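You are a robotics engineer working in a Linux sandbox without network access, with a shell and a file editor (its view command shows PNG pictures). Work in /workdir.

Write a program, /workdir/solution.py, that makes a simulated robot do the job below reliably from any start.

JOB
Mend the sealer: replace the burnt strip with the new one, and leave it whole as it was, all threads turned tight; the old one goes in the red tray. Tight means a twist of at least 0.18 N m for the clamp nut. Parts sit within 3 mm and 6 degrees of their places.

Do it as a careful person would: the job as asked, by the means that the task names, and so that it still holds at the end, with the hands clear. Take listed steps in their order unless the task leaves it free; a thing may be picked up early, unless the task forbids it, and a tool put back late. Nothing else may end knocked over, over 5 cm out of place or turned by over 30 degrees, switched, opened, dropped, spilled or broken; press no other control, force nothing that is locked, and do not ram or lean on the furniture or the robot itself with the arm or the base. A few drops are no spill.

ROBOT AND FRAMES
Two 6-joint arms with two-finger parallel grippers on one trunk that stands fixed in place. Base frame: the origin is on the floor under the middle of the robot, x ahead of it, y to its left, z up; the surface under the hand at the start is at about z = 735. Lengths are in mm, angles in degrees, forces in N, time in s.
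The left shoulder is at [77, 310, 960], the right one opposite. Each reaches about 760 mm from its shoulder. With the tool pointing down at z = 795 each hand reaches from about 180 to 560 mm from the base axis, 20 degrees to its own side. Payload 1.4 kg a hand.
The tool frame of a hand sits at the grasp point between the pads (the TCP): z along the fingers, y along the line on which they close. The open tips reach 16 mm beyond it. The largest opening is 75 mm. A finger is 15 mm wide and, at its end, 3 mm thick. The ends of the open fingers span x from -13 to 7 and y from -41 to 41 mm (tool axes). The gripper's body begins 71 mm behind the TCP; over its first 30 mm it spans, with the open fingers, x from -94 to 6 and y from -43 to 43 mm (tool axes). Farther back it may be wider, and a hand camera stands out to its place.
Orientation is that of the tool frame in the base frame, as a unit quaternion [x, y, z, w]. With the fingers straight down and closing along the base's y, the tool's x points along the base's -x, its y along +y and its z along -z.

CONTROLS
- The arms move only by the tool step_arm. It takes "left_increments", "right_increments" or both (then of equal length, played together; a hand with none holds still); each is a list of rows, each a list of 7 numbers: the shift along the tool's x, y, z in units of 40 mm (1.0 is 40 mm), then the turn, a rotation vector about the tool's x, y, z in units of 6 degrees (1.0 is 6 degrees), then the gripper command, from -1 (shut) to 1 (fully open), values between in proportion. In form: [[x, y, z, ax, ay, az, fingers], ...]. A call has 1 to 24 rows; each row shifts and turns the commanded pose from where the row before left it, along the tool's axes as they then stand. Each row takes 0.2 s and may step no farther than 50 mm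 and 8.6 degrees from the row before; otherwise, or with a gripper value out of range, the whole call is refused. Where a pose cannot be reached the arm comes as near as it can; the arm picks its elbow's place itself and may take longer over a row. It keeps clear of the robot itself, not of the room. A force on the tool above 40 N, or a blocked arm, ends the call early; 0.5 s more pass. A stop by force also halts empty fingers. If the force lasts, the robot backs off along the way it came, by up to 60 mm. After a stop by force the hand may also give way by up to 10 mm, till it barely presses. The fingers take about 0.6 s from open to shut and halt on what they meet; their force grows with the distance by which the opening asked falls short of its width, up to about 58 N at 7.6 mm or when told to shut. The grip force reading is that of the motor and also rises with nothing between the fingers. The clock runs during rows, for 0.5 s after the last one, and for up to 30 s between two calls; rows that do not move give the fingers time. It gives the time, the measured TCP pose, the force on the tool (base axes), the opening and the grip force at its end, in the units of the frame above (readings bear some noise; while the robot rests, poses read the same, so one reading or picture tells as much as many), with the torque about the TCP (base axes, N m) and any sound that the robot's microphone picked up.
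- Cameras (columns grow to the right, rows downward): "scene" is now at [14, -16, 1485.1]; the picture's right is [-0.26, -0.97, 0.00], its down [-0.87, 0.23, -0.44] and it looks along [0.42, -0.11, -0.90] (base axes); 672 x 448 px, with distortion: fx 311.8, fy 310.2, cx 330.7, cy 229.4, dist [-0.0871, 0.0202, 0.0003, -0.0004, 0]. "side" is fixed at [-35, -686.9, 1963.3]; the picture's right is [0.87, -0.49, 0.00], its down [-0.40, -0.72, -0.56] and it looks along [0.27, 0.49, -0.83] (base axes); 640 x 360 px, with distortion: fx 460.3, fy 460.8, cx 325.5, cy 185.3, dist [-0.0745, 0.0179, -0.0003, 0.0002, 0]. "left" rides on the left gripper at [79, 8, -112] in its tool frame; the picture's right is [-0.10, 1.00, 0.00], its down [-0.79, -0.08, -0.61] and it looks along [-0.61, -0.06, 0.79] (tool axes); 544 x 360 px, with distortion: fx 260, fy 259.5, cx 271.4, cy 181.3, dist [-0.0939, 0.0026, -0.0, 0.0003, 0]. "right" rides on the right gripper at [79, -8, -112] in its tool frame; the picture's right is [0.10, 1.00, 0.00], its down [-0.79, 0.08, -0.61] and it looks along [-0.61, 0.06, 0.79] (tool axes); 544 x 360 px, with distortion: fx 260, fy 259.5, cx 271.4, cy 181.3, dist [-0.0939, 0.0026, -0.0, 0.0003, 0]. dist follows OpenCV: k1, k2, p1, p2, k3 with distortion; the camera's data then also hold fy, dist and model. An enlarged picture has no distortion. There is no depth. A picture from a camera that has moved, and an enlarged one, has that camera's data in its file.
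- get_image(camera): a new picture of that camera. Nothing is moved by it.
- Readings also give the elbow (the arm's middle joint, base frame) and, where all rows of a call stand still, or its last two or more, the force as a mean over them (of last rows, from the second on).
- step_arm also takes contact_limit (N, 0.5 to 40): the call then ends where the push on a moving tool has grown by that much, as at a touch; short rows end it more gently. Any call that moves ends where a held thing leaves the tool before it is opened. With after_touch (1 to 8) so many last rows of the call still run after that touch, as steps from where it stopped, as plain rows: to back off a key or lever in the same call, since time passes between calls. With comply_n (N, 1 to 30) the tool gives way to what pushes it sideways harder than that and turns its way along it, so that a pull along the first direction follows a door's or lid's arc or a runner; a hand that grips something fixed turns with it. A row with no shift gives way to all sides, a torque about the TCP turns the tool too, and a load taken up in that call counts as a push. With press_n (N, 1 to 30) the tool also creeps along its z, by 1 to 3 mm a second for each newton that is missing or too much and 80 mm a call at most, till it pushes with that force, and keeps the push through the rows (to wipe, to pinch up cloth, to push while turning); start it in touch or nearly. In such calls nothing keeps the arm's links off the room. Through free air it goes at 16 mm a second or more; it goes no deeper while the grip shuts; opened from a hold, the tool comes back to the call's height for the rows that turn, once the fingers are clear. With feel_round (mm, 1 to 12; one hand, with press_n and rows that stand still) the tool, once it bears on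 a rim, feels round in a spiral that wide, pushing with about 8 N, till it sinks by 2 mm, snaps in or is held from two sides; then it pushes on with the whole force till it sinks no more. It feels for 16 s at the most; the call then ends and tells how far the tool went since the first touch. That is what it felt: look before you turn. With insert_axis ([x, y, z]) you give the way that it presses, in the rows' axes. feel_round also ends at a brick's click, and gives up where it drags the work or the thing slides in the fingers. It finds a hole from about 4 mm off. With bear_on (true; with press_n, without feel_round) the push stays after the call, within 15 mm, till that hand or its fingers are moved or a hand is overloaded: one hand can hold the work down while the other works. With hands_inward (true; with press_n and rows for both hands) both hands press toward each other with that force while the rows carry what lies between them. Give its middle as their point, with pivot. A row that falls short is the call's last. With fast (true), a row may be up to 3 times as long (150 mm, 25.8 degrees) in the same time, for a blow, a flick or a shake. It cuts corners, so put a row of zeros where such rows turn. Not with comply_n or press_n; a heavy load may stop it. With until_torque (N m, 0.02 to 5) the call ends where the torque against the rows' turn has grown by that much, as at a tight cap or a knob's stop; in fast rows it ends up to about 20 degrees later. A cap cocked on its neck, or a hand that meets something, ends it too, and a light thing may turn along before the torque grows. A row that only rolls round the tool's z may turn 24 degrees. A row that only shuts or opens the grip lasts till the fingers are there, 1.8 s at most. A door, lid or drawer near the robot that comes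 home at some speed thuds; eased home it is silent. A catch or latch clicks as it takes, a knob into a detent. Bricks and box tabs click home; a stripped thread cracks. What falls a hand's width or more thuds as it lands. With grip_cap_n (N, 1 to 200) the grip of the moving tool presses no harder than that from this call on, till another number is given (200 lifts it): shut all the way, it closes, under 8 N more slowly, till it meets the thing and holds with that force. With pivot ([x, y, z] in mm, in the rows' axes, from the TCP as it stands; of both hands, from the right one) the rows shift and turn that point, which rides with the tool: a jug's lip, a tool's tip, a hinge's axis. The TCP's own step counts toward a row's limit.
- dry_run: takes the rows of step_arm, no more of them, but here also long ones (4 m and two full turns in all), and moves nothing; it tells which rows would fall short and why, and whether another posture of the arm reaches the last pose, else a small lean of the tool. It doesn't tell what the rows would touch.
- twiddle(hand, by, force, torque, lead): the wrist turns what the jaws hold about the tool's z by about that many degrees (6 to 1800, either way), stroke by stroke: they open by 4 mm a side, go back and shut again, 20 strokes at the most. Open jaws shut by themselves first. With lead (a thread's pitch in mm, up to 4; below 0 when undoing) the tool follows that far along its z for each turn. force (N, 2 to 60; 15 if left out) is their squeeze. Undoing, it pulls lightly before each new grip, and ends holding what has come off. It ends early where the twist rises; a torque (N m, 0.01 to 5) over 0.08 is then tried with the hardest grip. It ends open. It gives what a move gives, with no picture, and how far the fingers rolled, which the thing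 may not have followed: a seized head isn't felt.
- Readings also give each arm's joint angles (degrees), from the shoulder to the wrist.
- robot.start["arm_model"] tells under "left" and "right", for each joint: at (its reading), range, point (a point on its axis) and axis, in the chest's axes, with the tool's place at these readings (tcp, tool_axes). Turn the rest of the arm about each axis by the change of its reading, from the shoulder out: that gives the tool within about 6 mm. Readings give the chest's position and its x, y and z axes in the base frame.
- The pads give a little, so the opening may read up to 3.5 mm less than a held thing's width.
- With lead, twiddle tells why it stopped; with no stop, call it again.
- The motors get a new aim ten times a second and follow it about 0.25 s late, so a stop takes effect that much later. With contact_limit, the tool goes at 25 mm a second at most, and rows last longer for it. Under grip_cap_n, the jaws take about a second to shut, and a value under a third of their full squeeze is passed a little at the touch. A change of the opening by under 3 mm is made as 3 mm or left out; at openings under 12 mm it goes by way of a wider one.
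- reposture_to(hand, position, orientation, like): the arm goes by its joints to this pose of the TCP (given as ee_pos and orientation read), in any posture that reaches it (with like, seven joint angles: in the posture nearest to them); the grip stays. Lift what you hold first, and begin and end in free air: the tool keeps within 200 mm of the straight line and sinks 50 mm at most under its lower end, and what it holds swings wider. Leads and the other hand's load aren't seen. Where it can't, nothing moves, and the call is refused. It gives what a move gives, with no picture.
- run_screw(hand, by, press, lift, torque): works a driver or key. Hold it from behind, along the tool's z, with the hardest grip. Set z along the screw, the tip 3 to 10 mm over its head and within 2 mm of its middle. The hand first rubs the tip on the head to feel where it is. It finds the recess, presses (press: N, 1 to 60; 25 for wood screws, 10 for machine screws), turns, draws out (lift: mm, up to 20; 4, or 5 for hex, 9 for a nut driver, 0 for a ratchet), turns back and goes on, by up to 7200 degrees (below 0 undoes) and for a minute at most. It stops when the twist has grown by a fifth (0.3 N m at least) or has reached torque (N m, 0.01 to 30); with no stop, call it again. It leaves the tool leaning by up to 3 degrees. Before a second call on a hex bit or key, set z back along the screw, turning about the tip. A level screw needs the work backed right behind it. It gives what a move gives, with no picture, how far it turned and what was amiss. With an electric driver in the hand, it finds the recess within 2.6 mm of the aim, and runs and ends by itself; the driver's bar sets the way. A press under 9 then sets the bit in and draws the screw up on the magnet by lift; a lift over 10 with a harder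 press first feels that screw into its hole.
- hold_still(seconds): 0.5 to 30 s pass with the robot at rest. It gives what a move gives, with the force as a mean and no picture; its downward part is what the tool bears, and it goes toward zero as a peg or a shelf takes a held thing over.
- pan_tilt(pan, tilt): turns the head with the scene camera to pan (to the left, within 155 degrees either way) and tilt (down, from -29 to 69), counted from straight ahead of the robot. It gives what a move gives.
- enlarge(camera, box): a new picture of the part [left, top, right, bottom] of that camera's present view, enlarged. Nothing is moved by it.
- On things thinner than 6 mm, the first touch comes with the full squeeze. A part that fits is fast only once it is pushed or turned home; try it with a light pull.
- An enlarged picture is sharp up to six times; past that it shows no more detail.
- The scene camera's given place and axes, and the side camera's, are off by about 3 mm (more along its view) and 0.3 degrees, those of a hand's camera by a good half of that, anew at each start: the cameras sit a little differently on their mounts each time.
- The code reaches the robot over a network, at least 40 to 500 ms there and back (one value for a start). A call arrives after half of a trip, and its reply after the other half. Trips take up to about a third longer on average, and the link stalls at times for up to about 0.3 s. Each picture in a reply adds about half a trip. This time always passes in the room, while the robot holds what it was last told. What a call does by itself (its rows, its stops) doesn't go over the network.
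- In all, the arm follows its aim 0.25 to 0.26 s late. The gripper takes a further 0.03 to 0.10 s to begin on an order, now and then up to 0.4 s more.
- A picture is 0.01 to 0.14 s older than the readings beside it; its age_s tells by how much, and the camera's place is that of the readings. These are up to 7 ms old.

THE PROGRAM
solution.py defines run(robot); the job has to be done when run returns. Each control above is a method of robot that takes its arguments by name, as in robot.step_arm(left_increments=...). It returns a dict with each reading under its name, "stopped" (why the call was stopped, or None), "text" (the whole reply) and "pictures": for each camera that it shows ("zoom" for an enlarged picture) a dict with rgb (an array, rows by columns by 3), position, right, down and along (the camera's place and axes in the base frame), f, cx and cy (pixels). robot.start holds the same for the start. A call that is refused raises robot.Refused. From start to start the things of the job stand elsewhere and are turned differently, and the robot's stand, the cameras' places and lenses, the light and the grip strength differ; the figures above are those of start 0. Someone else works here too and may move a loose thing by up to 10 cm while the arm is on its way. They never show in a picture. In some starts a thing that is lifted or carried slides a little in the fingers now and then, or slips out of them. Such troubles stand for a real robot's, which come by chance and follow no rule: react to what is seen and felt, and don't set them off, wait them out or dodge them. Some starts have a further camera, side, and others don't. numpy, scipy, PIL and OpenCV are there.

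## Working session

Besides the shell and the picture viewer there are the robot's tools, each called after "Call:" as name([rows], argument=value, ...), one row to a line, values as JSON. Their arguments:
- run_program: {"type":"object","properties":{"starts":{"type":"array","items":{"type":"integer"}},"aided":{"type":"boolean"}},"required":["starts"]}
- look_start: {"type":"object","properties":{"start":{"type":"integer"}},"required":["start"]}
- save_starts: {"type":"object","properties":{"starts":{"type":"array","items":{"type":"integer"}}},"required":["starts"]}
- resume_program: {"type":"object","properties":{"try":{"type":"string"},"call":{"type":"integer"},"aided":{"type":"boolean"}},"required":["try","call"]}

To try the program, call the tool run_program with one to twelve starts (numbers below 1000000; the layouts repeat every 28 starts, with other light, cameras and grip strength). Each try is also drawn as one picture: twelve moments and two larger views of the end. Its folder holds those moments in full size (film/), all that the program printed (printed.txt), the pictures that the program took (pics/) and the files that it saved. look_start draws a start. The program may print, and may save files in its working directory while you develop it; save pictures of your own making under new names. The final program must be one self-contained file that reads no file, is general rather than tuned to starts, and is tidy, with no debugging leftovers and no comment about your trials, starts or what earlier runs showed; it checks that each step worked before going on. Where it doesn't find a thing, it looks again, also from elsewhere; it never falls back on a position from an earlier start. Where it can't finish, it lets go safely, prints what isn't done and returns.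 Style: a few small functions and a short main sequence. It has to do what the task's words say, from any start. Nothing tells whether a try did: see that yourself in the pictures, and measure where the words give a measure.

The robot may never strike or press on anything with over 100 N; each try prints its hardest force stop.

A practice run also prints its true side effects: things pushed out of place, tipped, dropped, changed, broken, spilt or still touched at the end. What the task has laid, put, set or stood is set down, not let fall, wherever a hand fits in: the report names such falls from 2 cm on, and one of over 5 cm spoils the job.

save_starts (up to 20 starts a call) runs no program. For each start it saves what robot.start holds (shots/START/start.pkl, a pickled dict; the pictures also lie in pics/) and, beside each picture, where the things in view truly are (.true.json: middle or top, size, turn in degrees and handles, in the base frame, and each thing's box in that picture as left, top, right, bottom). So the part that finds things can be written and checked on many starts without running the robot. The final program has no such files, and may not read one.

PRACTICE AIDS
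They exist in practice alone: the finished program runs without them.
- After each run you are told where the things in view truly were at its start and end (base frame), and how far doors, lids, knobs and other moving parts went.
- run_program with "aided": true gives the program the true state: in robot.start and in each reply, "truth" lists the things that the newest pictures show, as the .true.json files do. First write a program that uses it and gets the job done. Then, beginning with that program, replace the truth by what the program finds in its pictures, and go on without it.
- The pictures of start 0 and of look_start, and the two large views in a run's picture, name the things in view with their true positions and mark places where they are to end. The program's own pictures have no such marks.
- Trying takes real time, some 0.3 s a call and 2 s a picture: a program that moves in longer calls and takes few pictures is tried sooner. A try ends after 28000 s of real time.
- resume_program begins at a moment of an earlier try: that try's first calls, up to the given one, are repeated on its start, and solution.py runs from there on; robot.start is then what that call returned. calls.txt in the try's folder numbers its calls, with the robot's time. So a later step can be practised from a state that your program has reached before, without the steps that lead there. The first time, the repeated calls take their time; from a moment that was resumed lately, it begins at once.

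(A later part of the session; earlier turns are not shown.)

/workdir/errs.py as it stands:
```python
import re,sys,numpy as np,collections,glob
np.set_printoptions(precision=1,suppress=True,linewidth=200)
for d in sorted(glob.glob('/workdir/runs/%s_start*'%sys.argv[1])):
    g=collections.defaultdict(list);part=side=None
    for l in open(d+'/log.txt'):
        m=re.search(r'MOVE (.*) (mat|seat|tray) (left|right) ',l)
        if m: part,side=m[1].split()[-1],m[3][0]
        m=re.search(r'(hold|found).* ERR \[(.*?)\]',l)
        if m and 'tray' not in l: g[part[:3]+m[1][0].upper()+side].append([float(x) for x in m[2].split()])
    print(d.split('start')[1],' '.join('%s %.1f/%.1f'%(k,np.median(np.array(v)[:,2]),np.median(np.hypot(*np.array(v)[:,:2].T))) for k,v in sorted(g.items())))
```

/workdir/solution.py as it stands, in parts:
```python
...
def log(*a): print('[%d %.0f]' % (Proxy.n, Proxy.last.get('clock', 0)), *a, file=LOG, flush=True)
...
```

View /workdir/tmp/a.png

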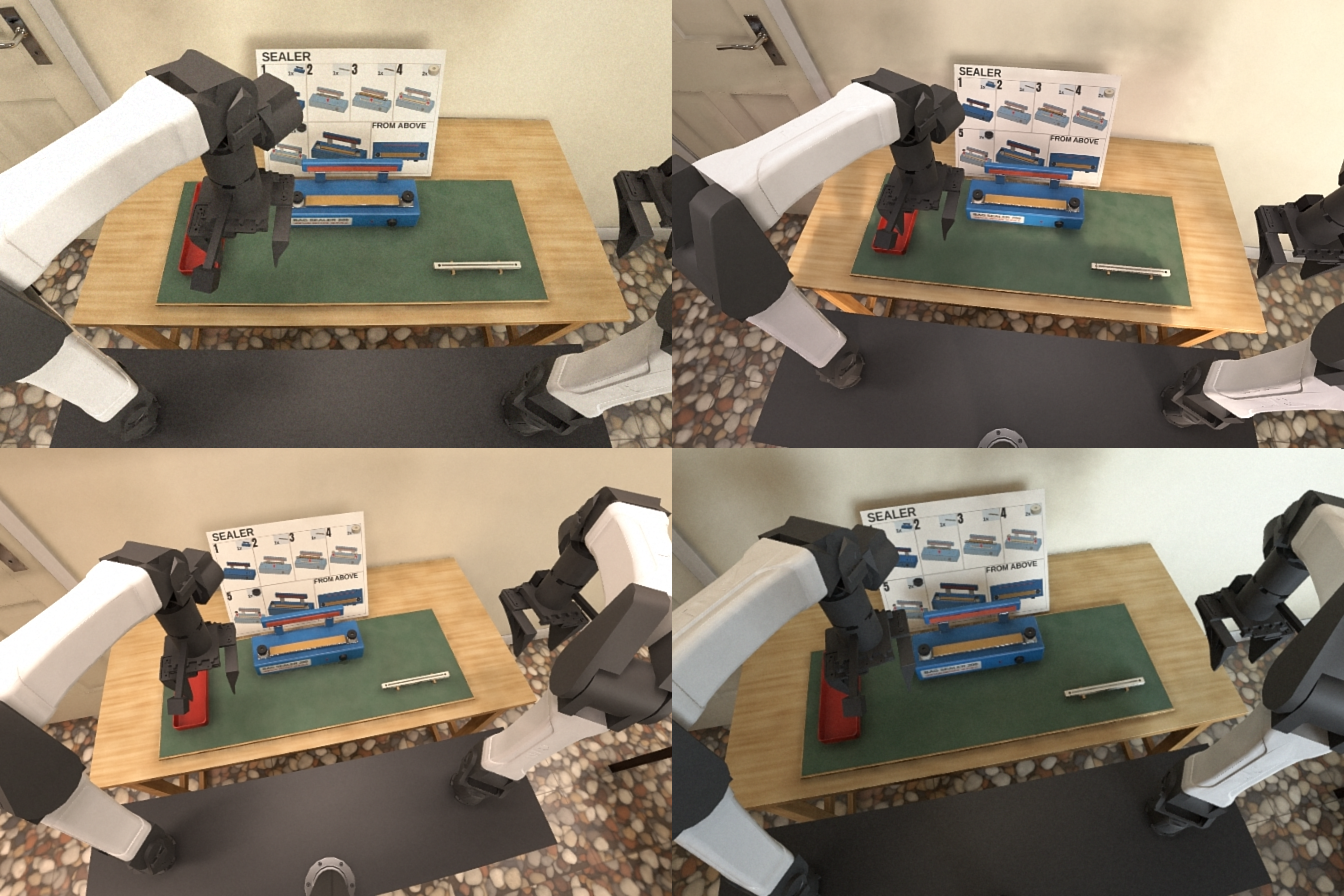

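Call:
run_program(starts=[1,2,6,21,25,13,41,58,102,215,333,474], aided=true)

```text
start 1: the program ran to its end; ended at 1098 s after 710 calls; force stops 0; side effects: none; picture: runs/021_start1/film.png
truly, at the start (base frame, mm): new strip middle [260.0, -220.0, 759.0], turned -90.0 degrees; strip cover middle [395.0, 50.0, 811.0], turned -90.0 degrees; clamp collar middle [395.0, 170.0, 813.0], turned -90.0 degrees; clamp collar middle [395.0, -70.0, 813.0], turned -90.0 degrees; clamp nut middle [395.0, 170.0, 826.0], turned -90.0 degrees; clamp nut middle [395.0, -70.0, 826.0], turned -90.0 degrees; red tray top [365.0, 380.0, 750.0], turned -90.0 degrees; bag sealer middle [412.0, 50.0, 810.0], turned -90.0 degrees; scrap tray middle [365.0, 380.0, 759.0], turned -90.0 degrees; green work board middle [345.0, 50.0, 744.0], turned -90.0 degrees; sealer leaflet middle [627.0, -7.0, 868.0], turned -90.0 degrees
truly, at the end (base frame, mm): new strip middle [395.0, 50.0, 809.0], turned -90.0 degrees; strip cover middle [394.0, 50.0, 811.0], turned -91.0 degrees; clamp collar middle [394.0, 170.0, 813.0], turned -91.0 degrees; clamp collar middle [395.0, -70.0, 813.0], turned -112.0 degrees; clamp nut middle [394.0, 170.0, 826.0], turned 179.0 degrees; clamp nut middle [394.0, -70.0, 826.0], turned -166.0 degrees; burnt strip middle [362.0, 381.0, 755.0], turned 0.0 degrees; red tray top [365.0, 380.0, 750.0], turned -90.0 degrees; scrap tray middle [365.0, 380.0, 759.0], turned -90.0 degrees

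start 2: the program ran to its end; ended at 1106 s after 737 calls; force stops 0; side effects: none; picture: runs/021_start2/film.png
truly, at the start (base frame, mm): new strip middle [360.0, -320.0, 759.0], turned -90.0 degrees; strip cover middle [495.0, -50.0, 811.0], turned -90.0 degrees; clamp collar middle [495.0, 70.0, 813.0], turned -90.0 degrees; clamp collar middle [495.0, -170.0, 813.0], turned -90.0 degrees; clamp nut middle [495.0, 70.0, 826.0], turned -90.0 degrees; clamp nut middle [495.0, -170.0, 826.0], turned -90.0 degrees; red tray top [465.0, 280.0, 750.0], turned -90.0 degrees; scrap tray middle [465.0, 280.0, 759.0], turned -90.0 degrees
truly, at the end (base frame, mm): new strip middle [495.0, -49.0, 809.0], turned -90.0 degrees; strip cover middle [495.0, -49.0, 811.0], turned -90.0 degrees; clamp collar middle [494.0, 70.0, 813.0], turned -98.0 degrees; clamp collar middle [494.0, -170.0, 813.0], turned -92.0 degrees; clamp nut middle [495.0, 70.0, 826.0], turned -132.0 degrees; clamp nut middle [495.0, -170.0, 826.0], turned -30.0 degrees; burnt strip middle [463.0, 281.0, 755.0], turned 0.0 degrees; red tray top [465.0, 280.0, 750.0], turned -90.0 degrees; scrap tray middle [465.0, 280.0, 759.0], turned -90.0 degrees

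start 6: the program ran to its end; ended at 1184 s after 806 calls; force stops 0; side effects: none; picture: runs/021_start6/film.png
truly, at the start (base frame, mm): new strip middle [360.0, -370.0, 759.0], turned -90.0 degrees; strip cover middle [495.0, -100.0, 811.0], turned -90.0 degrees; clamp collar middle [495.0, 20.0, 813.0], turned -90.0 degrees; clamp collar middle [495.0, -220.0, 813.0], turned -90.0 degrees; clamp nut middle [495.0, 20.0, 826.0], turned -90.0 degrees; clamp nut middle [495.0, -220.0, 826.0], turned -90.0 degrees; red tray top [465.0, 230.0, 750.0], turned -90.0 degrees; green work board middle [445.0, -100.0, 744.0], turned -90.0 degrees; bag sealer middle [512.0, -100.0, 810.0], turned -90.0 degrees; scrap tray middle [465.0, 230.0, 759.0], turned -90.0 degrees
truly, at the end (base frame, mm): new strip middle [494.0, -101.0, 809.0], turned -90.0 degrees; strip cover middle [496.0, -101.0, 811.0], turned -90.0 degrees; clamp collar middle [495.0, 19.0, 813.0], turned -92.0 degrees; clamp collar middle [494.0, -221.0, 813.0], turned -90.0 degrees; clamp nut middle [495.0, 20.0, 826.0], turned -128.0 degrees; clamp nut middle [494.0, -220.0, 826.0], turned -34.0 degrees; burnt strip middle [468.0, 230.0, 755.0], turned 0.0 degrees; red tray top [465.0, 230.0, 750.0], turned -90.0 degrees; scrap tray middle [465.0, 230.0, 759.0], turned -90.0 degrees

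start 21: the program ran to its end; ended at 1366 s after 719 calls; force stops 0; side effects: none; picture: runs/021_start21/film.png
truly, at the start (base frame, mm): new strip middle [310.0, -320.0, 759.0], turned -90.0 degrees; strip cover middle [445.0, -50.0, 811.0], turned -90.0 degrees; clamp collar middle [445.0, 70.0, 813.0], turned -90.0 degrees; clamp collar middle [445.0, -170.0, 813.0], turned -90.0 degrees; clamp nut middle [445.0, 70.0, 826.0], turned -90.0 degrees; clamp nut middle [445.0, -170.0, 826.0], turned -90.0 degrees; red tray top [415.0, 280.0, 750.0], turned -90.0 degrees; scrap tray middle [415.0, 280.0, 759.0], turned -90.0 degrees
truly, at the end (base frame, mm): new strip middle [445.0, -50.0, 809.0], turned -90.0 degrees; strip cover middle [445.0, -51.0, 811.0], turned -90.0 degrees; clamp collar middle [445.0, 69.0, 813.0], turned -94.0 degrees; clamp collar middle [444.0, -171.0, 813.0], turned -89.0 degrees; clamp nut middle [445.0, 70.0, 826.0], turned -61.0 degrees; clamp nut middle [445.0, -170.0, 826.0], turned -34.0 degrees; burnt strip middle [417.0, 280.0, 755.0], turned 0.0 degrees; red tray top [415.0, 280.0, 750.0], turned -90.0 degrees; scrap tray middle [415.0, 280.0, 759.0], turned -90.0 degrees

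start 25: the program ran to its end; ended at 1187 s after 757 calls; force stops 0; side effects: none; picture: runs/021_start25/film.png
truly, at the start (base frame, mm): new strip middle [360.0, -320.0, 759.0], turned -90.0 degrees; strip cover middle [495.0, -50.0, 811.0], turned -90.0 degrees; clamp collar middle [495.0, 70.0, 813.0], turned -90.0 degrees; clamp collar middle [495.0, -170.0, 813.0], turned -90.0 degrees; clamp nut middle [495.0, 70.0, 826.0], turned -90.0 degrees; clamp nut middle [495.0, -170.0, 826.0], turned -90.0 degrees; red tray top [465.0, 280.0, 750.0], turned -90.0 degrees; green work board middle [445.0, -50.0, 744.0], turned -90.0 degrees; scrap tray middle [465.0, 280.0, 759.0], turned -90.0 degrees; bag sealer middle [512.0, -50.0, 810.0], turned -90.0 degrees
truly, at the end (base frame, mm): new strip middle [495.0, -50.0, 809.0], turned -90.0 degrees; strip cover middle [496.0, -50.0, 811.0], turned -90.0 degrees; clamp collar middle [496.0, 70.0, 813.0], turned -94.0 degrees; clamp collar middle [495.0, -170.0, 813.0], turned -93.0 degrees; clamp nut middle [495.0, 70.0, 826.0], turned -18.0 degrees; clamp nut middle [495.0, -170.0, 826.0], turned -35.0 degrees; burnt strip middle [467.0, 281.0, 755.0], turned 0.0 degrees; red tray top [465.0, 280.0, 750.0], turned -90.0 degrees; scrap tray middle [465.0, 280.0, 759.0], turned -90.0 degrees

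start 13: the program ran to its end; ended at 1227 s after 814 calls; force stops 0; side effects: none; picture: runs/021_start13/film.png
truly, at the start (base frame, mm): new strip middle [360.0, -370.0, 759.0], turned -90.0 degrees; strip cover middle [495.0, -100.0, 811.0], turned -90.0 degrees; clamp collar middle [495.0, 20.0, 813.0], turned -90.0 degrees; clamp collar middle [495.0, -220.0, 813.0], turned -90.0 degrees; clamp nut middle [495.0, 20.0, 826.0], turned -90.0 degrees; clamp nut middle [495.0, -220.0, 826.0], turned -90.0 degrees; red tray top [465.0, 230.0, 750.0], turned -90.0 degrees; scrap tray middle [465.0, 230.0, 759.0], turned -90.0 degrees
truly, at the end (base frame, mm): new strip middle [495.0, -100.0, 809.0], turned -90.0 degrees; strip cover middle [496.0, -100.0, 811.0], turned -90.0 degrees; clamp collar middle [494.0, 20.0, 813.0], turned -90.0 degrees; clamp collar middle [495.0, -220.0, 813.0], turned -90.0 degrees; clamp nut middle [495.0, 20.0, 826.0], turned -130.0 degrees; clamp nut middle [495.0, -220.0, 826.0], turned -30.0 degrees; burnt strip middle [464.0, 232.0, 755.0], turned 0.0 degrees; red tray top [465.0, 230.0, 750.0], turned -90.0 degrees; scrap tray middle [465.0, 230.0, 759.0], turned -90.0 degrees

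start 41: the program ran to its end; ended at 1165 s after 808 calls; force stops 0; side effects: none; picture: runs/021_start41/film.png
truly, at the start (base frame, mm): new strip middle [360.0, -370.0, 759.0], turned -90.0 degrees; strip cover middle [495.0, -100.0, 811.0], turned -90.0 degrees; clamp collar middle [495.0, 20.0, 813.0], turned -90.0 degrees; clamp collar middle [495.0, -220.0, 813.0], turned -90.0 degrees; clamp nut middle [495.0, 20.0, 826.0], turned -90.0 degrees; clamp nut middle [495.0, -220.0, 826.0], turned -90.0 degrees; red tray top [465.0, 230.0, 750.0], turned -90.0 degrees; scrap tray middle [465.0, 230.0, 759.0], turned -90.0 degrees; green work board middle [445.0, -100.0, 744.0], turned -90.0 degrees; bag sealer middle [512.0, -100.0, 810.0], turned -90.0 degrees
truly, at the end (base frame, mm): new strip middle [495.0, -100.0, 809.0], turned -90.0 degrees; strip cover middle [496.0, -101.0, 811.0], turned -90.0 degrees; clamp collar middle [495.0, 20.0, 813.0], turned -5.0 degrees; clamp collar middle [495.0, -220.0, 813.0], turned -90.0 degrees; clamp nut middle [495.0, 20.0, 826.0], turned -135.0 degrees; clamp nut middle [495.0, -220.0, 826.0], turned -75.0 degrees; burnt strip middle [464.0, 230.0, 755.0], turned 0.0 degrees; red tray top [465.0, 230.0, 750.0], turned -90.0 degrees; scrap tray middle [465.0, 230.0, 759.0], turned -90.0 degrees

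start 58: the program ran to its end; ended at 1413 s after 795 calls; force stops 0; side effects: none; picture: runs/021_start58/film.png
truly, at the start (base frame, mm): new strip middle [360.0, -320.0, 759.0], turned -90.0 degrees; strip cover middle [495.0, -50.0, 811.0], turned -90.0 degrees; clamp collar middle [495.0, 70.0, 813.0], turned -90.0 degrees; clamp collar middle [495.0, -170.0, 813.0], turned -90.0 degrees; clamp nut middle [495.0, 70.0, 826.0], turned -90.0 degrees; clamp nut middle [495.0, -170.0, 826.0], turned -90.0 degrees; red tray top [465.0, 280.0, 750.0], turned -90.0 degrees; scrap tray middle [465.0, 280.0, 759.0], turned -90.0 degrees; green work board middle [445.0, -50.0, 744.0], turned -90.0 degrees; bag sealer middle [512.0, -50.0, 810.0], turned -90.0 degrees
truly, at the end (base frame, mm): new strip middle [495.0, -50.0, 809.0], turned -90.0 degrees; strip cover middle [496.0, -49.0, 811.0], turned -90.0 degrees; clamp collar middle [495.0, 69.0, 813.0], turned -85.0 degrees; clamp collar middle [495.0, -170.0, 813.0], turned -87.0 degrees; clamp nut middle [495.0, 70.0, 826.0], turned -14.0 degrees; clamp nut middle [495.0, -170.0, 826.0], turned -30.0 degrees; burnt strip middle [463.0, 280.0, 755.0], turned 0.0 degrees; red tray top [465.0, 280.0, 750.0], turned -90.0 degrees; scrap tray middle [465.0, 280.0, 759.0], turned -90.0 degrees

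start 102: the program ran to its end; ended at 689 s after 396 calls; force stops 0; side effects: sealer burnt was dropped, not set down; picture: runs/021_start102/film.png
truly, at the start (base frame, mm): new strip middle [260.0, -420.0, 759.0], turned -90.0 degrees; strip cover middle [395.0, -150.0, 811.0], turned -90.0 degrees; clamp collar middle [395.0, -30.0, 813.0], turned -90.0 degrees; clamp collar middle [395.0, -270.0, 813.0], turned -90.0 degrees; clamp nut middle [395.0, -30.0, 826.0], turned -90.0 degrees; clamp nut middle [395.0, -270.0, 826.0], turned -90.0 degrees; red tray top [365.0, 180.0, 750.0], turned -90.0 degrees; bag sealer middle [412.0, -150.0, 810.0], turned -90.0 degrees; green work board middle [345.0, -150.0, 744.0], turned -90.0 degrees; scrap tray middle [365.0, 180.0, 759.0], turned -90.0 degrees; sealer leaflet middle [620.0, -150.0, 868.0], turned -90.0 degrees
truly, at the end (base frame, mm): new strip middle [260.0, -420.0, 759.0], turned -90.0 degrees; strip cover middle [293.0, -151.0, 753.0], turned -90.0 degrees; clamp collar middle [334.0, 49.0, 751.0], turned 0.0 degrees; clamp collar middle [335.0, -350.0, 751.0], turned 1.0 degrees; clamp nut middle [395.0, 51.0, 753.0], turned -63.0 degrees; clamp nut middle [395.0, -348.0, 753.0], turned -8.0 degrees; burnt strip middle [288.0, 254.0, 751.0], turned 0.0 degrees; red tray top [365.0, 180.0, 750.0], turned -90.0 degrees; scrap tray middle [365.0, 180.0, 759.0], turned -90.0 degrees; green work board middle [345.0, -150.0, 744.0], turned -90.0 degrees; bag sealer middle [412.0, -150.0, 810.0], turned -90.0 degrees
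Stopped: the burnt strip could not be brought to its place. Not done: burnt strip to tray, new strip to seat, cover to seat, right collar to seat, left collar to seat, left nut to seat, right nut to seat
The left hand is not back at rest: the left arm was stopped on its way.

start 215: the program ran to its end; ended at 1253 s after 754 calls; force stops 0; side effects: none; picture: runs/021_start215/film.png
truly, at the start (base frame, mm): new strip middle [360.0, -270.0, 759.0], turned -90.0 degrees; strip cover middle [495.0, 0.0, 811.0], turned -90.0 degrees; clamp collar middle [495.0, 120.0, 813.0], turned -90.0 degrees; clamp collar middle [495.0, -120.0, 813.0], turned -90.0 degrees; clamp nut middle [495.0, 120.0, 826.0], turned -90.0 degrees; clamp nut middle [495.0, -120.0, 826.0], turned -90.0 degrees; red tray top [465.0, 330.0, 750.0], turned -90.0 degrees; scrap tray middle [465.0, 330.0, 759.0], turned -90.0 degrees; green work board middle [445.0, 0.0, 744.0], turned -90.0 degrees; bag sealer middle [512.0, 0.0, 810.0], turned -90.0 degrees
truly, at the end (base frame, mm): new strip middle [495.0, 0.0, 809.0], turned -90.0 degrees; strip cover middle [495.0, -1.0, 811.0], turned -90.0 degrees; clamp collar middle [495.0, 120.0, 813.0], turned -94.0 degrees; clamp collar middle [494.0, -121.0, 813.0], turned -89.0 degrees; clamp nut middle [495.0, 120.0, 826.0], turned -180.0 degrees; clamp nut middle [495.0, -120.0, 826.0], turned -152.0 degrees; burnt strip middle [465.0, 330.0, 755.0], turned 0.0 degrees; red tray top [465.0, 330.0, 750.0], turned -90.0 degrees; scrap tray middle [465.0, 330.0, 759.0], turned -90.0 degrees

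start 333: the program ran to its end; ended at 1145 s after 727 calls; force stops 0; side effects: none; picture: runs/021_start333/film.png
truly, at the start (base frame, mm): new strip middle [360.0, -320.0, 759.0], turned -90.0 degrees; strip cover middle [495.0, -50.0, 811.0], turned -90.0 degrees; clamp collar middle [495.0, 70.0, 813.0], turned -90.0 degrees; clamp collar middle [495.0, -170.0, 813.0], turned -90.0 degrees; clamp nut middle [495.0, 70.0, 826.0], turned -90.0 degrees; clamp nut middle [495.0, -170.0, 826.0], turned -90.0 degrees; red tray top [465.0, 280.0, 750.0], turned -90.0 degrees; scrap tray middle [465.0, 280.0, 759.0], turned -90.0 degrees; green work board middle [445.0, -50.0, 744.0], turned -90.0 degrees; bag sealer middle [512.0, -50.0, 810.0], turned -90.0 degrees
truly, at the end (base frame, mm): new strip middle [495.0, -50.0, 809.0], turned -90.0 degrees; strip cover middle [496.0, -50.0, 811.0], turned -90.0 degrees; clamp collar middle [495.0, 70.0, 813.0], turned -90.0 degrees; clamp collar middle [495.0, -170.0, 813.0], turned -94.0 degrees; clamp nut middle [495.0, 70.0, 826.0], turned -27.0 degrees; clamp nut middle [495.0, -170.0, 826.0], turned -30.0 degrees; burnt strip middle [467.0, 280.0, 755.0], turned 0.0 degrees; red tray top [465.0, 280.0, 750.0], turned -90.0 degrees; scrap tray middle [465.0, 280.0, 759.0], turned -90.0 degrees

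start 474: the program ran to its end; ended at 1120 s after 715 calls; force stops 0; side effects: none; picture: runs/021_start474/film.png
truly, at the start (base frame, mm): new strip middle [310.0, -320.0, 759.0], turned -90.0 degrees; strip cover middle [445.0, -50.0, 811.0], turned -90.0 degrees; clamp collar middle [445.0, 70.0, 813.0], turned -90.0 degrees; clamp collar middle [445.0, -170.0, 813.0], turned -90.0 degrees; clamp nut middle [445.0, 70.0, 826.0], turned -90.0 degrees; clamp nut middle [445.0, -170.0, 826.0], turned -90.0 degrees; red tray top [415.0, 280.0, 750.0], turned -90.0 degrees; scrap tray middle [415.0, 280.0, 759.0], turned -90.0 degrees; bag sealer middle [462.0, -50.0, 810.0], turned -90.0 degrees; green work board middle [395.0, -50.0, 744.0], turned -90.0 degrees
truly, at the end (base frame, mm): new strip middle [445.0, -49.0, 809.0], turned -90.0 degrees; strip cover middle [445.0, -50.0, 811.0], turned -90.0 degrees; clamp collar middle [445.0, 70.0, 813.0], turned -96.0 degrees; clamp collar middle [445.0, -170.0, 813.0], turned -89.0 degrees; clamp nut middle [445.0, 70.0, 826.0], turned -60.0 degrees; clamp nut middle [445.0, -170.0, 826.0], turned -30.0 degrees; burnt strip middle [417.0, 280.0, 755.0], turned 0.0 degrees; red tray top [415.0, 280.0, 750.0], turned -90.0 degrees; scrap tray middle [415.0, 280.0, 759.0], turned -90.0 degrees
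```

```bash
cd /workdir && cp solution.py keep_021.py && cp -r src src_021 && cat > summ.sh <<'EOF'
for d in runs/$1_start*; do s=${d##*start}; echo "== $s  wiggles $(grep -c wiggle $d/log.txt) twist $(grep twist $d/log.txt | tr -d '[' | tr ']' ' ' | awk '{printf "%s ",$6}') BAD $(grep BAD $d/log.txt | awk '{printf "%s:%s ", substr($1,2), substr($4,1,4)}' | cut -c1-120)"; grep -E 'MISHAP|FAILED|CRASH|SOUND|INSERTED.* [1-9]$' $d/log.txt | cut -c1-130;  grep STOP $d/log.txt | grep -v 'torque grew' | cut -c1-130; done
EOF
bash summ.sh 021; python3 errs.py 021 | grep '^2 '
```

```text
== 1  wiggles 1 twist 0.37 0.47  BAD 591:nut_ 
[592 891] MISHAP the right nut has been moved
== 102  wiggles 0 twist  BAD 305:tray 306:tray 333:tray 334:tray 362:tray 363:tray 
[307 572] MISHAP the left arm was stopped on its way
[335 612] MISHAP the left arm was stopped on its way
[364 653] MISHAP the left arm was stopped on its way
[368 657] SOUND ['heard: thud']
[371 660] MISHAP the left arm was stopped on its way
[375 664] MISHAP the left arm was stopped on its way
[379 669] MISHAP the left arm was stopped on its way
[383 674] MISHAP the left arm was stopped on its way
[387 679] MISHAP the left arm was stopped on its way
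[391 684] MISHAP the left arm was stopped on its way
[395 688] MISHAP the left arm was stopped on its way
[395 688] FAILED the burnt strip could not be brought to its place
[307 572] STOP out of reach ['clock: 572.2', "left hand out of reach, approached as far as the arm can: row 4 (row 4: the arm woul
[335 612] STOP out of reach ['clock: 611.9', "left hand out of reach, approached as far as the arm can: row 4 (row 4: the arm woul
[364 653] STOP out of reach ['clock: 652.8', "left hand out of reach, approached as far as the arm can: row 4 (row 4: the arm woul
[366 655] STOP out of reach ['clock: 654.8', "left hand out of reach, approached as far as the arm can: row 1 (row 1: the arm woul
[369 658] STOP out of reach ['clock: 658.1', "left hand out of reach, approached as far as the arm can: row 1 (row 1: the arm woul
[370 659] STOP out of reach ['clock: 659.1', "left hand out of reach, approached as far as the arm can: row 1 (row 1: the arm woul
[371 660] STOP out of reach ['clock: 660.2', "left hand out of reach, approached as far as the arm can: row 1 (row 1: the arm woul
[374 664] STOP out of reach ['clock: 663.5', "left hand out of reach, approached as far as the arm can: row 1 (row 1: the arm woul
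[375 664] STOP out of reach ['clock: 664.5', "left hand out of reach, approached as far as the arm can: row 1 (row 1: the arm woul
[378 668] STOP out of reach ['clock: 667.9', "left hand out of reach, approached as far as the arm can: row 1 (row 1: the arm woul
[379 669] STOP out of reach ['clock: 669.4', "left hand out of reach, approached as far as the arm can: row 1 (row 1: the arm woul
[382 673] STOP out of reach ['clock: 672.7', "left hand out of reach, approached as far as the arm can: row 1 (row 1: the arm woul
[383 674] STOP out of reach ['clock: 674.3', "left hand out of reach, approached as far as the arm can: row 1 (row 1: the arm woul
[386 678] STOP out of reach ['clock: 677.6', "left hand out of reach, approached as far as the arm can: row 1 (row 1: the arm woul
[387 679] STOP out of reach ['clock: 679.2', "left hand out of reach, approached as far as the arm can: row 1 (row 1: the arm woul
[390 682] STOP out of reach ['clock: 682.4', "left hand out of reach, approached as far as the arm can: row 1 (row 1: the arm woul
[391 684] STOP out of reach ['clock: 683.5', "left hand out of reach, approached as far as the arm can: row 1 (row 1: the arm woul
[394 687] STOP out of reach ['clock: 686.8', "left hand out of reach, approached as far as the arm can: row 1 (row 1: the arm woul
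[395 688] STOP out of reach ['clock: 687.9', "left hand out of reach, approached as far as the arm can: row 1 (row 1: the arm woul
[396 689] STOP out of reach ['clock: 689.0', "left hand out of reach, approached as far as the arm can: row 1 (row 1: the arm woul
== 13  wiggles 5 twist 0.34 0.39  BAD 316:seal 316:seal 
[571 816] INSERTED left nut 1
== 2  wiggles 1 twist 0.44 0.37  BAD 
== 21  wiggles 2 twist 0.36 0.43  BAD 321:seal 321:seal 
== 215  wiggles 3 twist 0.42 0.26 0.42  BAD 327:seal 361:cove 362:cove 
[366 640] MISHAP the cover was not where it had been
== 25  wiggles 1 twist 0.45 0.29 0.31  BAD 317:seal 
== 333  wiggles 2 twist 0.47 0.46  BAD 
== 41  wiggles 2 twist 0.46 0.35  BAD 332:seal 332:seal 499:coll 
[500 704] MISHAP the left collar has been moved
== 474  wiggles 1 twist 0.32 0.33  BAD 80:seal 314:seal 314:seal 428:coll 
[429 661] MISHAP the left collar has been moved
== 58  wiggles 3 twist 0.37 0.38  BAD 317:stri 317:stri 
[317 617] MISHAP the burnt strip does not sit well in the fingers
[318 620] STOP stopped in row 1 (left hand): the held thing left the tool; the commanded pose is now the measured one ['clock: 620
== 6  wiggles 0 twist 0.35 0.4  BAD 
2 colFl 0.5/1.4 colFr 0.5/3.3 colHl 0.1/0.9 colHr -0.3/0.9 covFr -0.5/1.1 covHr -0.1/1.3 nutFl 0.5/1.0 nutFr 0.5/0.9 nutHl 0.2/0.9 nutHr 0.4/0.7 strFl 0.3/1.2 strFr 1.5/1.0 strHl -1.8/1.4 strHr 0.7/0.8
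```

```bash
cd /workdir && grep -v -e CHECKP runs/021_start102/log.txt | sed -n '/MOVE burnt/,$p' | head -70 | cut -c1-330
```

```text
[287 538] MOVE burnt strip tray left [  0.   0. -90.] [-34.21 331.98   0.  ] True
[291 550]    settle 1 [-0.35 -1.72  1.78 -0.31 -0.09 -0.1 ]
[292 550]    look [-1.    0.31 -3.46 -0.03  0.14  0.17] tip [-0.68 57.03 44.26] sd [0.17 0.43 0.21]
[294 554]    settle 2 [ 0.7   0.84 -0.58  0.07  0.02  0.19]
[295 554]    look [ 1.73 -0.32  2.42  0.01 -0.19  0.02] tip [ 1.01 28.84 22.5 ] sd [0.15 0.26 0.16]
[299 559]    settle 4 [-0.09  0.52 -1.76  0.2   0.13  0.06]
[300 560]    squeeze 13.3
[301 563]    pull [-1.33  3.03 38.28] [-9.   9.7 -2.1] 13.3
[302 563]    hold [ 0.65 -0.13 -2.84 -0.26  0.48 -0.04] ERR [-1.03  0.88 -4.69] yaw -0.2 TRUE [-1.  1. 41.] yaw -90.0 tilt 0
[304 568]    look [-1.91 -1.15  0.09 -0.27 -0.24 -0.01] tip [-130.31  333.     12.17] sd [0.88 0.47 0.7 ]
[305 568]    FIT tray_shape BAD 67 70 0.2
[305 568]    search tray [(array([-46.21, 329.97,   0.  ]), 0.33), (array([-164.13,  201.9 ,    0.  ]), -0.0)]
[306 568]    FIT tray_shape BAD 69 72 0.29
[307 572] STOP out of reach ['clock: 572.2', "left hand out of reach, approached as far as the arm can: row 4 (row 4: the arm would meet the robot's body; short by 19.0 mm and 0.0 degrees)", "left joints allow a turn about the tool's z of: [0.0, -110.0]"]
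[307 572] MISHAP the left arm was stopped on its way
[309 575]    pull [ 2.58 -1.13 17.08] [ 1.  -0.5 -2.1] 13.3
[315 587] MOVE burnt strip tray left [-160.    -0.1  -90. ] [-34.21 331.98   0.  ] True
[316 588]    settle 0 [-1.76  0.17 -0.3  -0.13  0.38 -0.15]
[317 588]    look [ 2.4   1.23 -1.67  0.67  0.28 -0.28] tip [-155.87   55.96   -9.87] sd [0.33 1.35 0.37]
[318 588]    found burnt strip [-155.97   -4.72  -59.65    0.43    0.34  -90.87] False ERR [ 1.02 -2.66 -1.66] yaw 0.1 TRUE [-157.   -2.  -58.] yaw -91.0 tilt 0 slid 0.0
[319 591]    settle 1 [-0.34 -0.69 -2.    0.18 -0.11  0.25]
[320 591]    look [ 0.22 -0.38 -0.13 -0.2  -0.25  0.05] tip [-154.98   25.54  -38.03] sd [0.27 1.15 0.31]
[321 591]    found burnt strip [-156.07   -4.04  -59.33    0.16    1.13  -91.01] False ERR [ 0.98 -2.01 -1.33] yaw -0.0 TRUE [-157.   -2.  -58.] yaw -91.0 tilt 0 slid 0.0
[327 598]    settle 5 [-0.25  1.62 -2.33  0.28  0.14  0.09]
[328 600]    squeeze 13.3
[329 603]    pull [-2.11  3.93 33.67] [ 0.8 -0.8 -2.9] 13.3
[330 603]    hold [-1.51 -0.18 -2.68 -0.34  0.82  0.11] ERR [ 0.12 -2.15  0.11] yaw -0.2 TRUE [-160.    2.  -27.] yaw -91.0 tilt 2
[332 607]    look [-2.79 -1.03  0.87 -0.34 -0.2  -0.07] tip [-129.99  334.63   10.21] sd [0.9  0.46 0.69]
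[333 607]    FIT tray_shape BAD 68 72 0.17
[333 607]    search tray [(array([-46.21, 331.97,   0.  ]), 0.32), (array([-164.13,  201.9 ,    0.  ]), -0.0)]
[334 607]    FIT tray_shape BAD 68 70 0.26
[335 612] STOP out of reach ['clock: 611.9', "left hand out of reach, approached as far as the arm can: row 4 (row 4: the arm would meet the robot's body; short by 16.0 mm and 0.0 degrees)", "left joints allow a turn about the tool's z of: [0.0, -110.0]"]
[335 612] MISHAP the left arm was stopped on its way
[337 614]    pull [ 1.82 -0.72 19.51] [-0.8  0.8 -1.7] 13.3
[343 626] MOVE burnt strip tray left [-160.    -0.1  -90. ] [-34.21 331.98   0.  ] True
[345 629]    settle 1 [ 0.45 -0.53 -0.84 -0.14 -0.01  0.15]
[346 629]    look [1.14 0.58 0.09 0.25 0.14 0.1 ] tip [-159.35   56.     -7.57] sd [0.35 1.33 0.39]
[347 629]    found burnt strip [-155.77    1.93  -59.68    0.32    0.05  -89.92] False ERR [ 0.21 -1.99 -1.68] yaw 0.1 TRUE [-156.    4.  -58.] yaw -90.0 tilt 0 slid 0.0
[348 632]    settle 1 [-0.98 -0.18 -2.16  0.19  0.02 -0.02]
[349 632]    look [ 0.11 -0.19 -0.03 -0.   -0.02  0.05] tip [-154.76   31.91  -37.93] sd [0.24 1.11 0.3 ]
[350 632]    found burnt strip [-155.84    2.22  -59.41    0.09    0.96  -89.96] False ERR [ 0.21 -1.73 -1.41] yaw 0.0 TRUE [-156.    4.  -58.] yaw -90.0 tilt 0 slid 0.0
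[356 639]    settle 5 [-0.49  0.44 -2.66  0.26  0.1   0.02]
[357 641]    squeeze 13.3
[358 644]    pull [-0.88  2.94 33.77] [ 0.9  1.  -2.4] 13.3
[359 644]    hold [-0.93 -0.08 -2.33 -0.02  0.47 -0.19] ERR [ 0.43 -1.71  0.73] yaw 0.1 TRUE [-157.    7.  -26.] yaw -90.0 tilt 1
[361 648]    look [-2.4  -0.9   0.41 -0.2  -0.07 -0.14] tip [-130.12  331.45    3.05] sd [0.87 0.44 0.62]
[362 648]    FIT tray_shape BAD 63 66 0.2
[362 648]    search tray [(array([-46.21, 331.97,   0.  ]), 0.31), (array([-164.13,  201.9 ,    0.  ]), -0.0)]
[363 648]    FIT tray_shape BAD 65 69 0.11
[364 653] STOP out of reach ['clock: 652.8', "left hand out of reach, approached as far as the arm can: row 4 (row 4: the arm would meet the robot's body; short by 10.0 mm and 0.0 degrees)", "left joints allow a turn about the tool's z of: [0.0, -110.0]"]
[364 653] MISHAP the left arm was stopped on its way
[366 655] STOP out of reach ['clock: 654.8', "left hand out of reach, approached as far as the arm can: row 1 (row 1: the arm would meet the robot's body; short by 9.0 mm and 1.0 degrees)", "left joints allow a turn about the tool's z of: [0.0, -110.0]"]
[366 655]    pull [ 0.09 -0.03  0.  ] [-0.7 -0.5 -2. ] 13.3
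[368 657] SOUND ['heard: thud']
[369 658] STOP out of reach ['clock: 658.1', "left hand out of reach, approached as far as the arm can: row 1 (row 1: the arm would meet the robot's body; short by 14.0 mm and 1.0 degrees)", "left joints allow a turn about the tool's z of: [0.0, -110.0]"]
[370 659] STOP out of reach ['clock: 659.1', "left hand out of reach, approached as far as the arm can: row 1 (row 1: the arm would meet the robot's body; short by 13.0 mm and 1.0 degrees)", "left joints allow a turn about the tool's z of: [0.0, -110.0]"]
[370 659] MOVE burnt strip tray left [-105.34  405.57   -0.02] [-34.21 331.98   0.  ] True
[371 660] STOP out of reach ['clock: 660.2', "left hand out of reach, approached as far as the arm can: row 1 (row 1: the arm would meet the robot's body; short by 27.0 mm and 1.0 degrees)", "left joints allow a turn about the tool's z of: [0.0, -110.0]"]
[371 660] MISHAP the left arm was stopped on its way
[374 664] STOP out of reach ['clock: 663.5', "left hand out of reach, approached as far as the arm can: row 1 (row 1: the arm would meet the robot's body; short by 15.0 mm and 1.0 degrees)", "left joints allow a turn about the tool's z of: [0.0, -110.0]"]
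[374 664] MOVE burnt strip tray left [-105.34  405.57   -0.02] [-34.21 331.98   0.  ] True
[375 664] STOP out of reach ['clock: 664.5', "left hand out of reach, approached as far as the arm can: row 1 (row 1: the arm would meet the robot's body; short by 25.0 mm and 0.0 degrees)", "left joints allow a turn about the tool's z of: [0.0, -110.0]"]
[375 664] MISHAP the left arm was stopped on its way
[378 668] STOP out of reach ['clock: 667.9', "left hand out of reach, approached as far as the arm can: row 1 (row 1: the arm would meet the robot's body; short by 15.0 mm and 1.0 degrees)", "left joints allow a turn about the tool's z of: [0.0, -110.0]"]
[378 668] MOVE burnt strip tray left [-105.34  405.57   -0.02] [-34.21 331.98   0.  ] True
[379 669] STOP out of reach ['clock: 669.4', "left hand out of reach, approached as far as the arm can: row 1 (row 1: the arm would meet the robot's body; short by 26.0 mm and 0.0 degrees)", "left joints allow a turn about the tool's z of: [0.0, -110.0]"]
[379 669] MISHAP the left arm was stopped on its way
[382 673] STOP out of reach ['clock: 672.7', "left hand out of reach, approached as far as the arm can: row 1 (row 1: the arm would meet the robot's body; short by 14.0 mm and 1.0 degrees)", "left joints allow a turn about the tool's z of: [0.0, -110.0]"]
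[382 673] MOVE burnt strip tray left [-105.34  405.57   -0.02] [-34.21 331.98   0.  ] True
[383 674] STOP out of reach ['clock: 674.3', "left hand out of reach, approached as far as the arm can: row 1 (row 1: the arm would meet the robot's body; short by 26.0 mm and 0.0 degrees)", "left joints allow a turn about the tool's z of: [0.0, -110.0]"]
```

```bash
cd /workdir && wc -l src/*.py && cat build.py && cat main_full.txt
```

```text
  226 src/arm.py
  191 src/bench.py
   56 src/dev.py
   86 src/geom.py
  138 src/oldvis.py
  120 src/things.py
  236 src/vision.py
  298 src/work.py
 1351 total
import sys
src=''.join(open(f'/workdir/src/{f}.py').read() for f in('geom','dev','vision','things','arm','bench','work'))
main=sys.stdin.read()
open('/workdir/solution.py','w').write(src+'\n'+main);compile(src+'\n'+main,'s','exec');print('built',(src+main).count('\n'))
def run(robot):
    bench=Proxy.bench=Bench(Proxy(robot))
    try: work(bench, list(STEPS))
    except Exception:
        import traceback; log('CRASH', traceback.format_exc()); print('CRASH')
```

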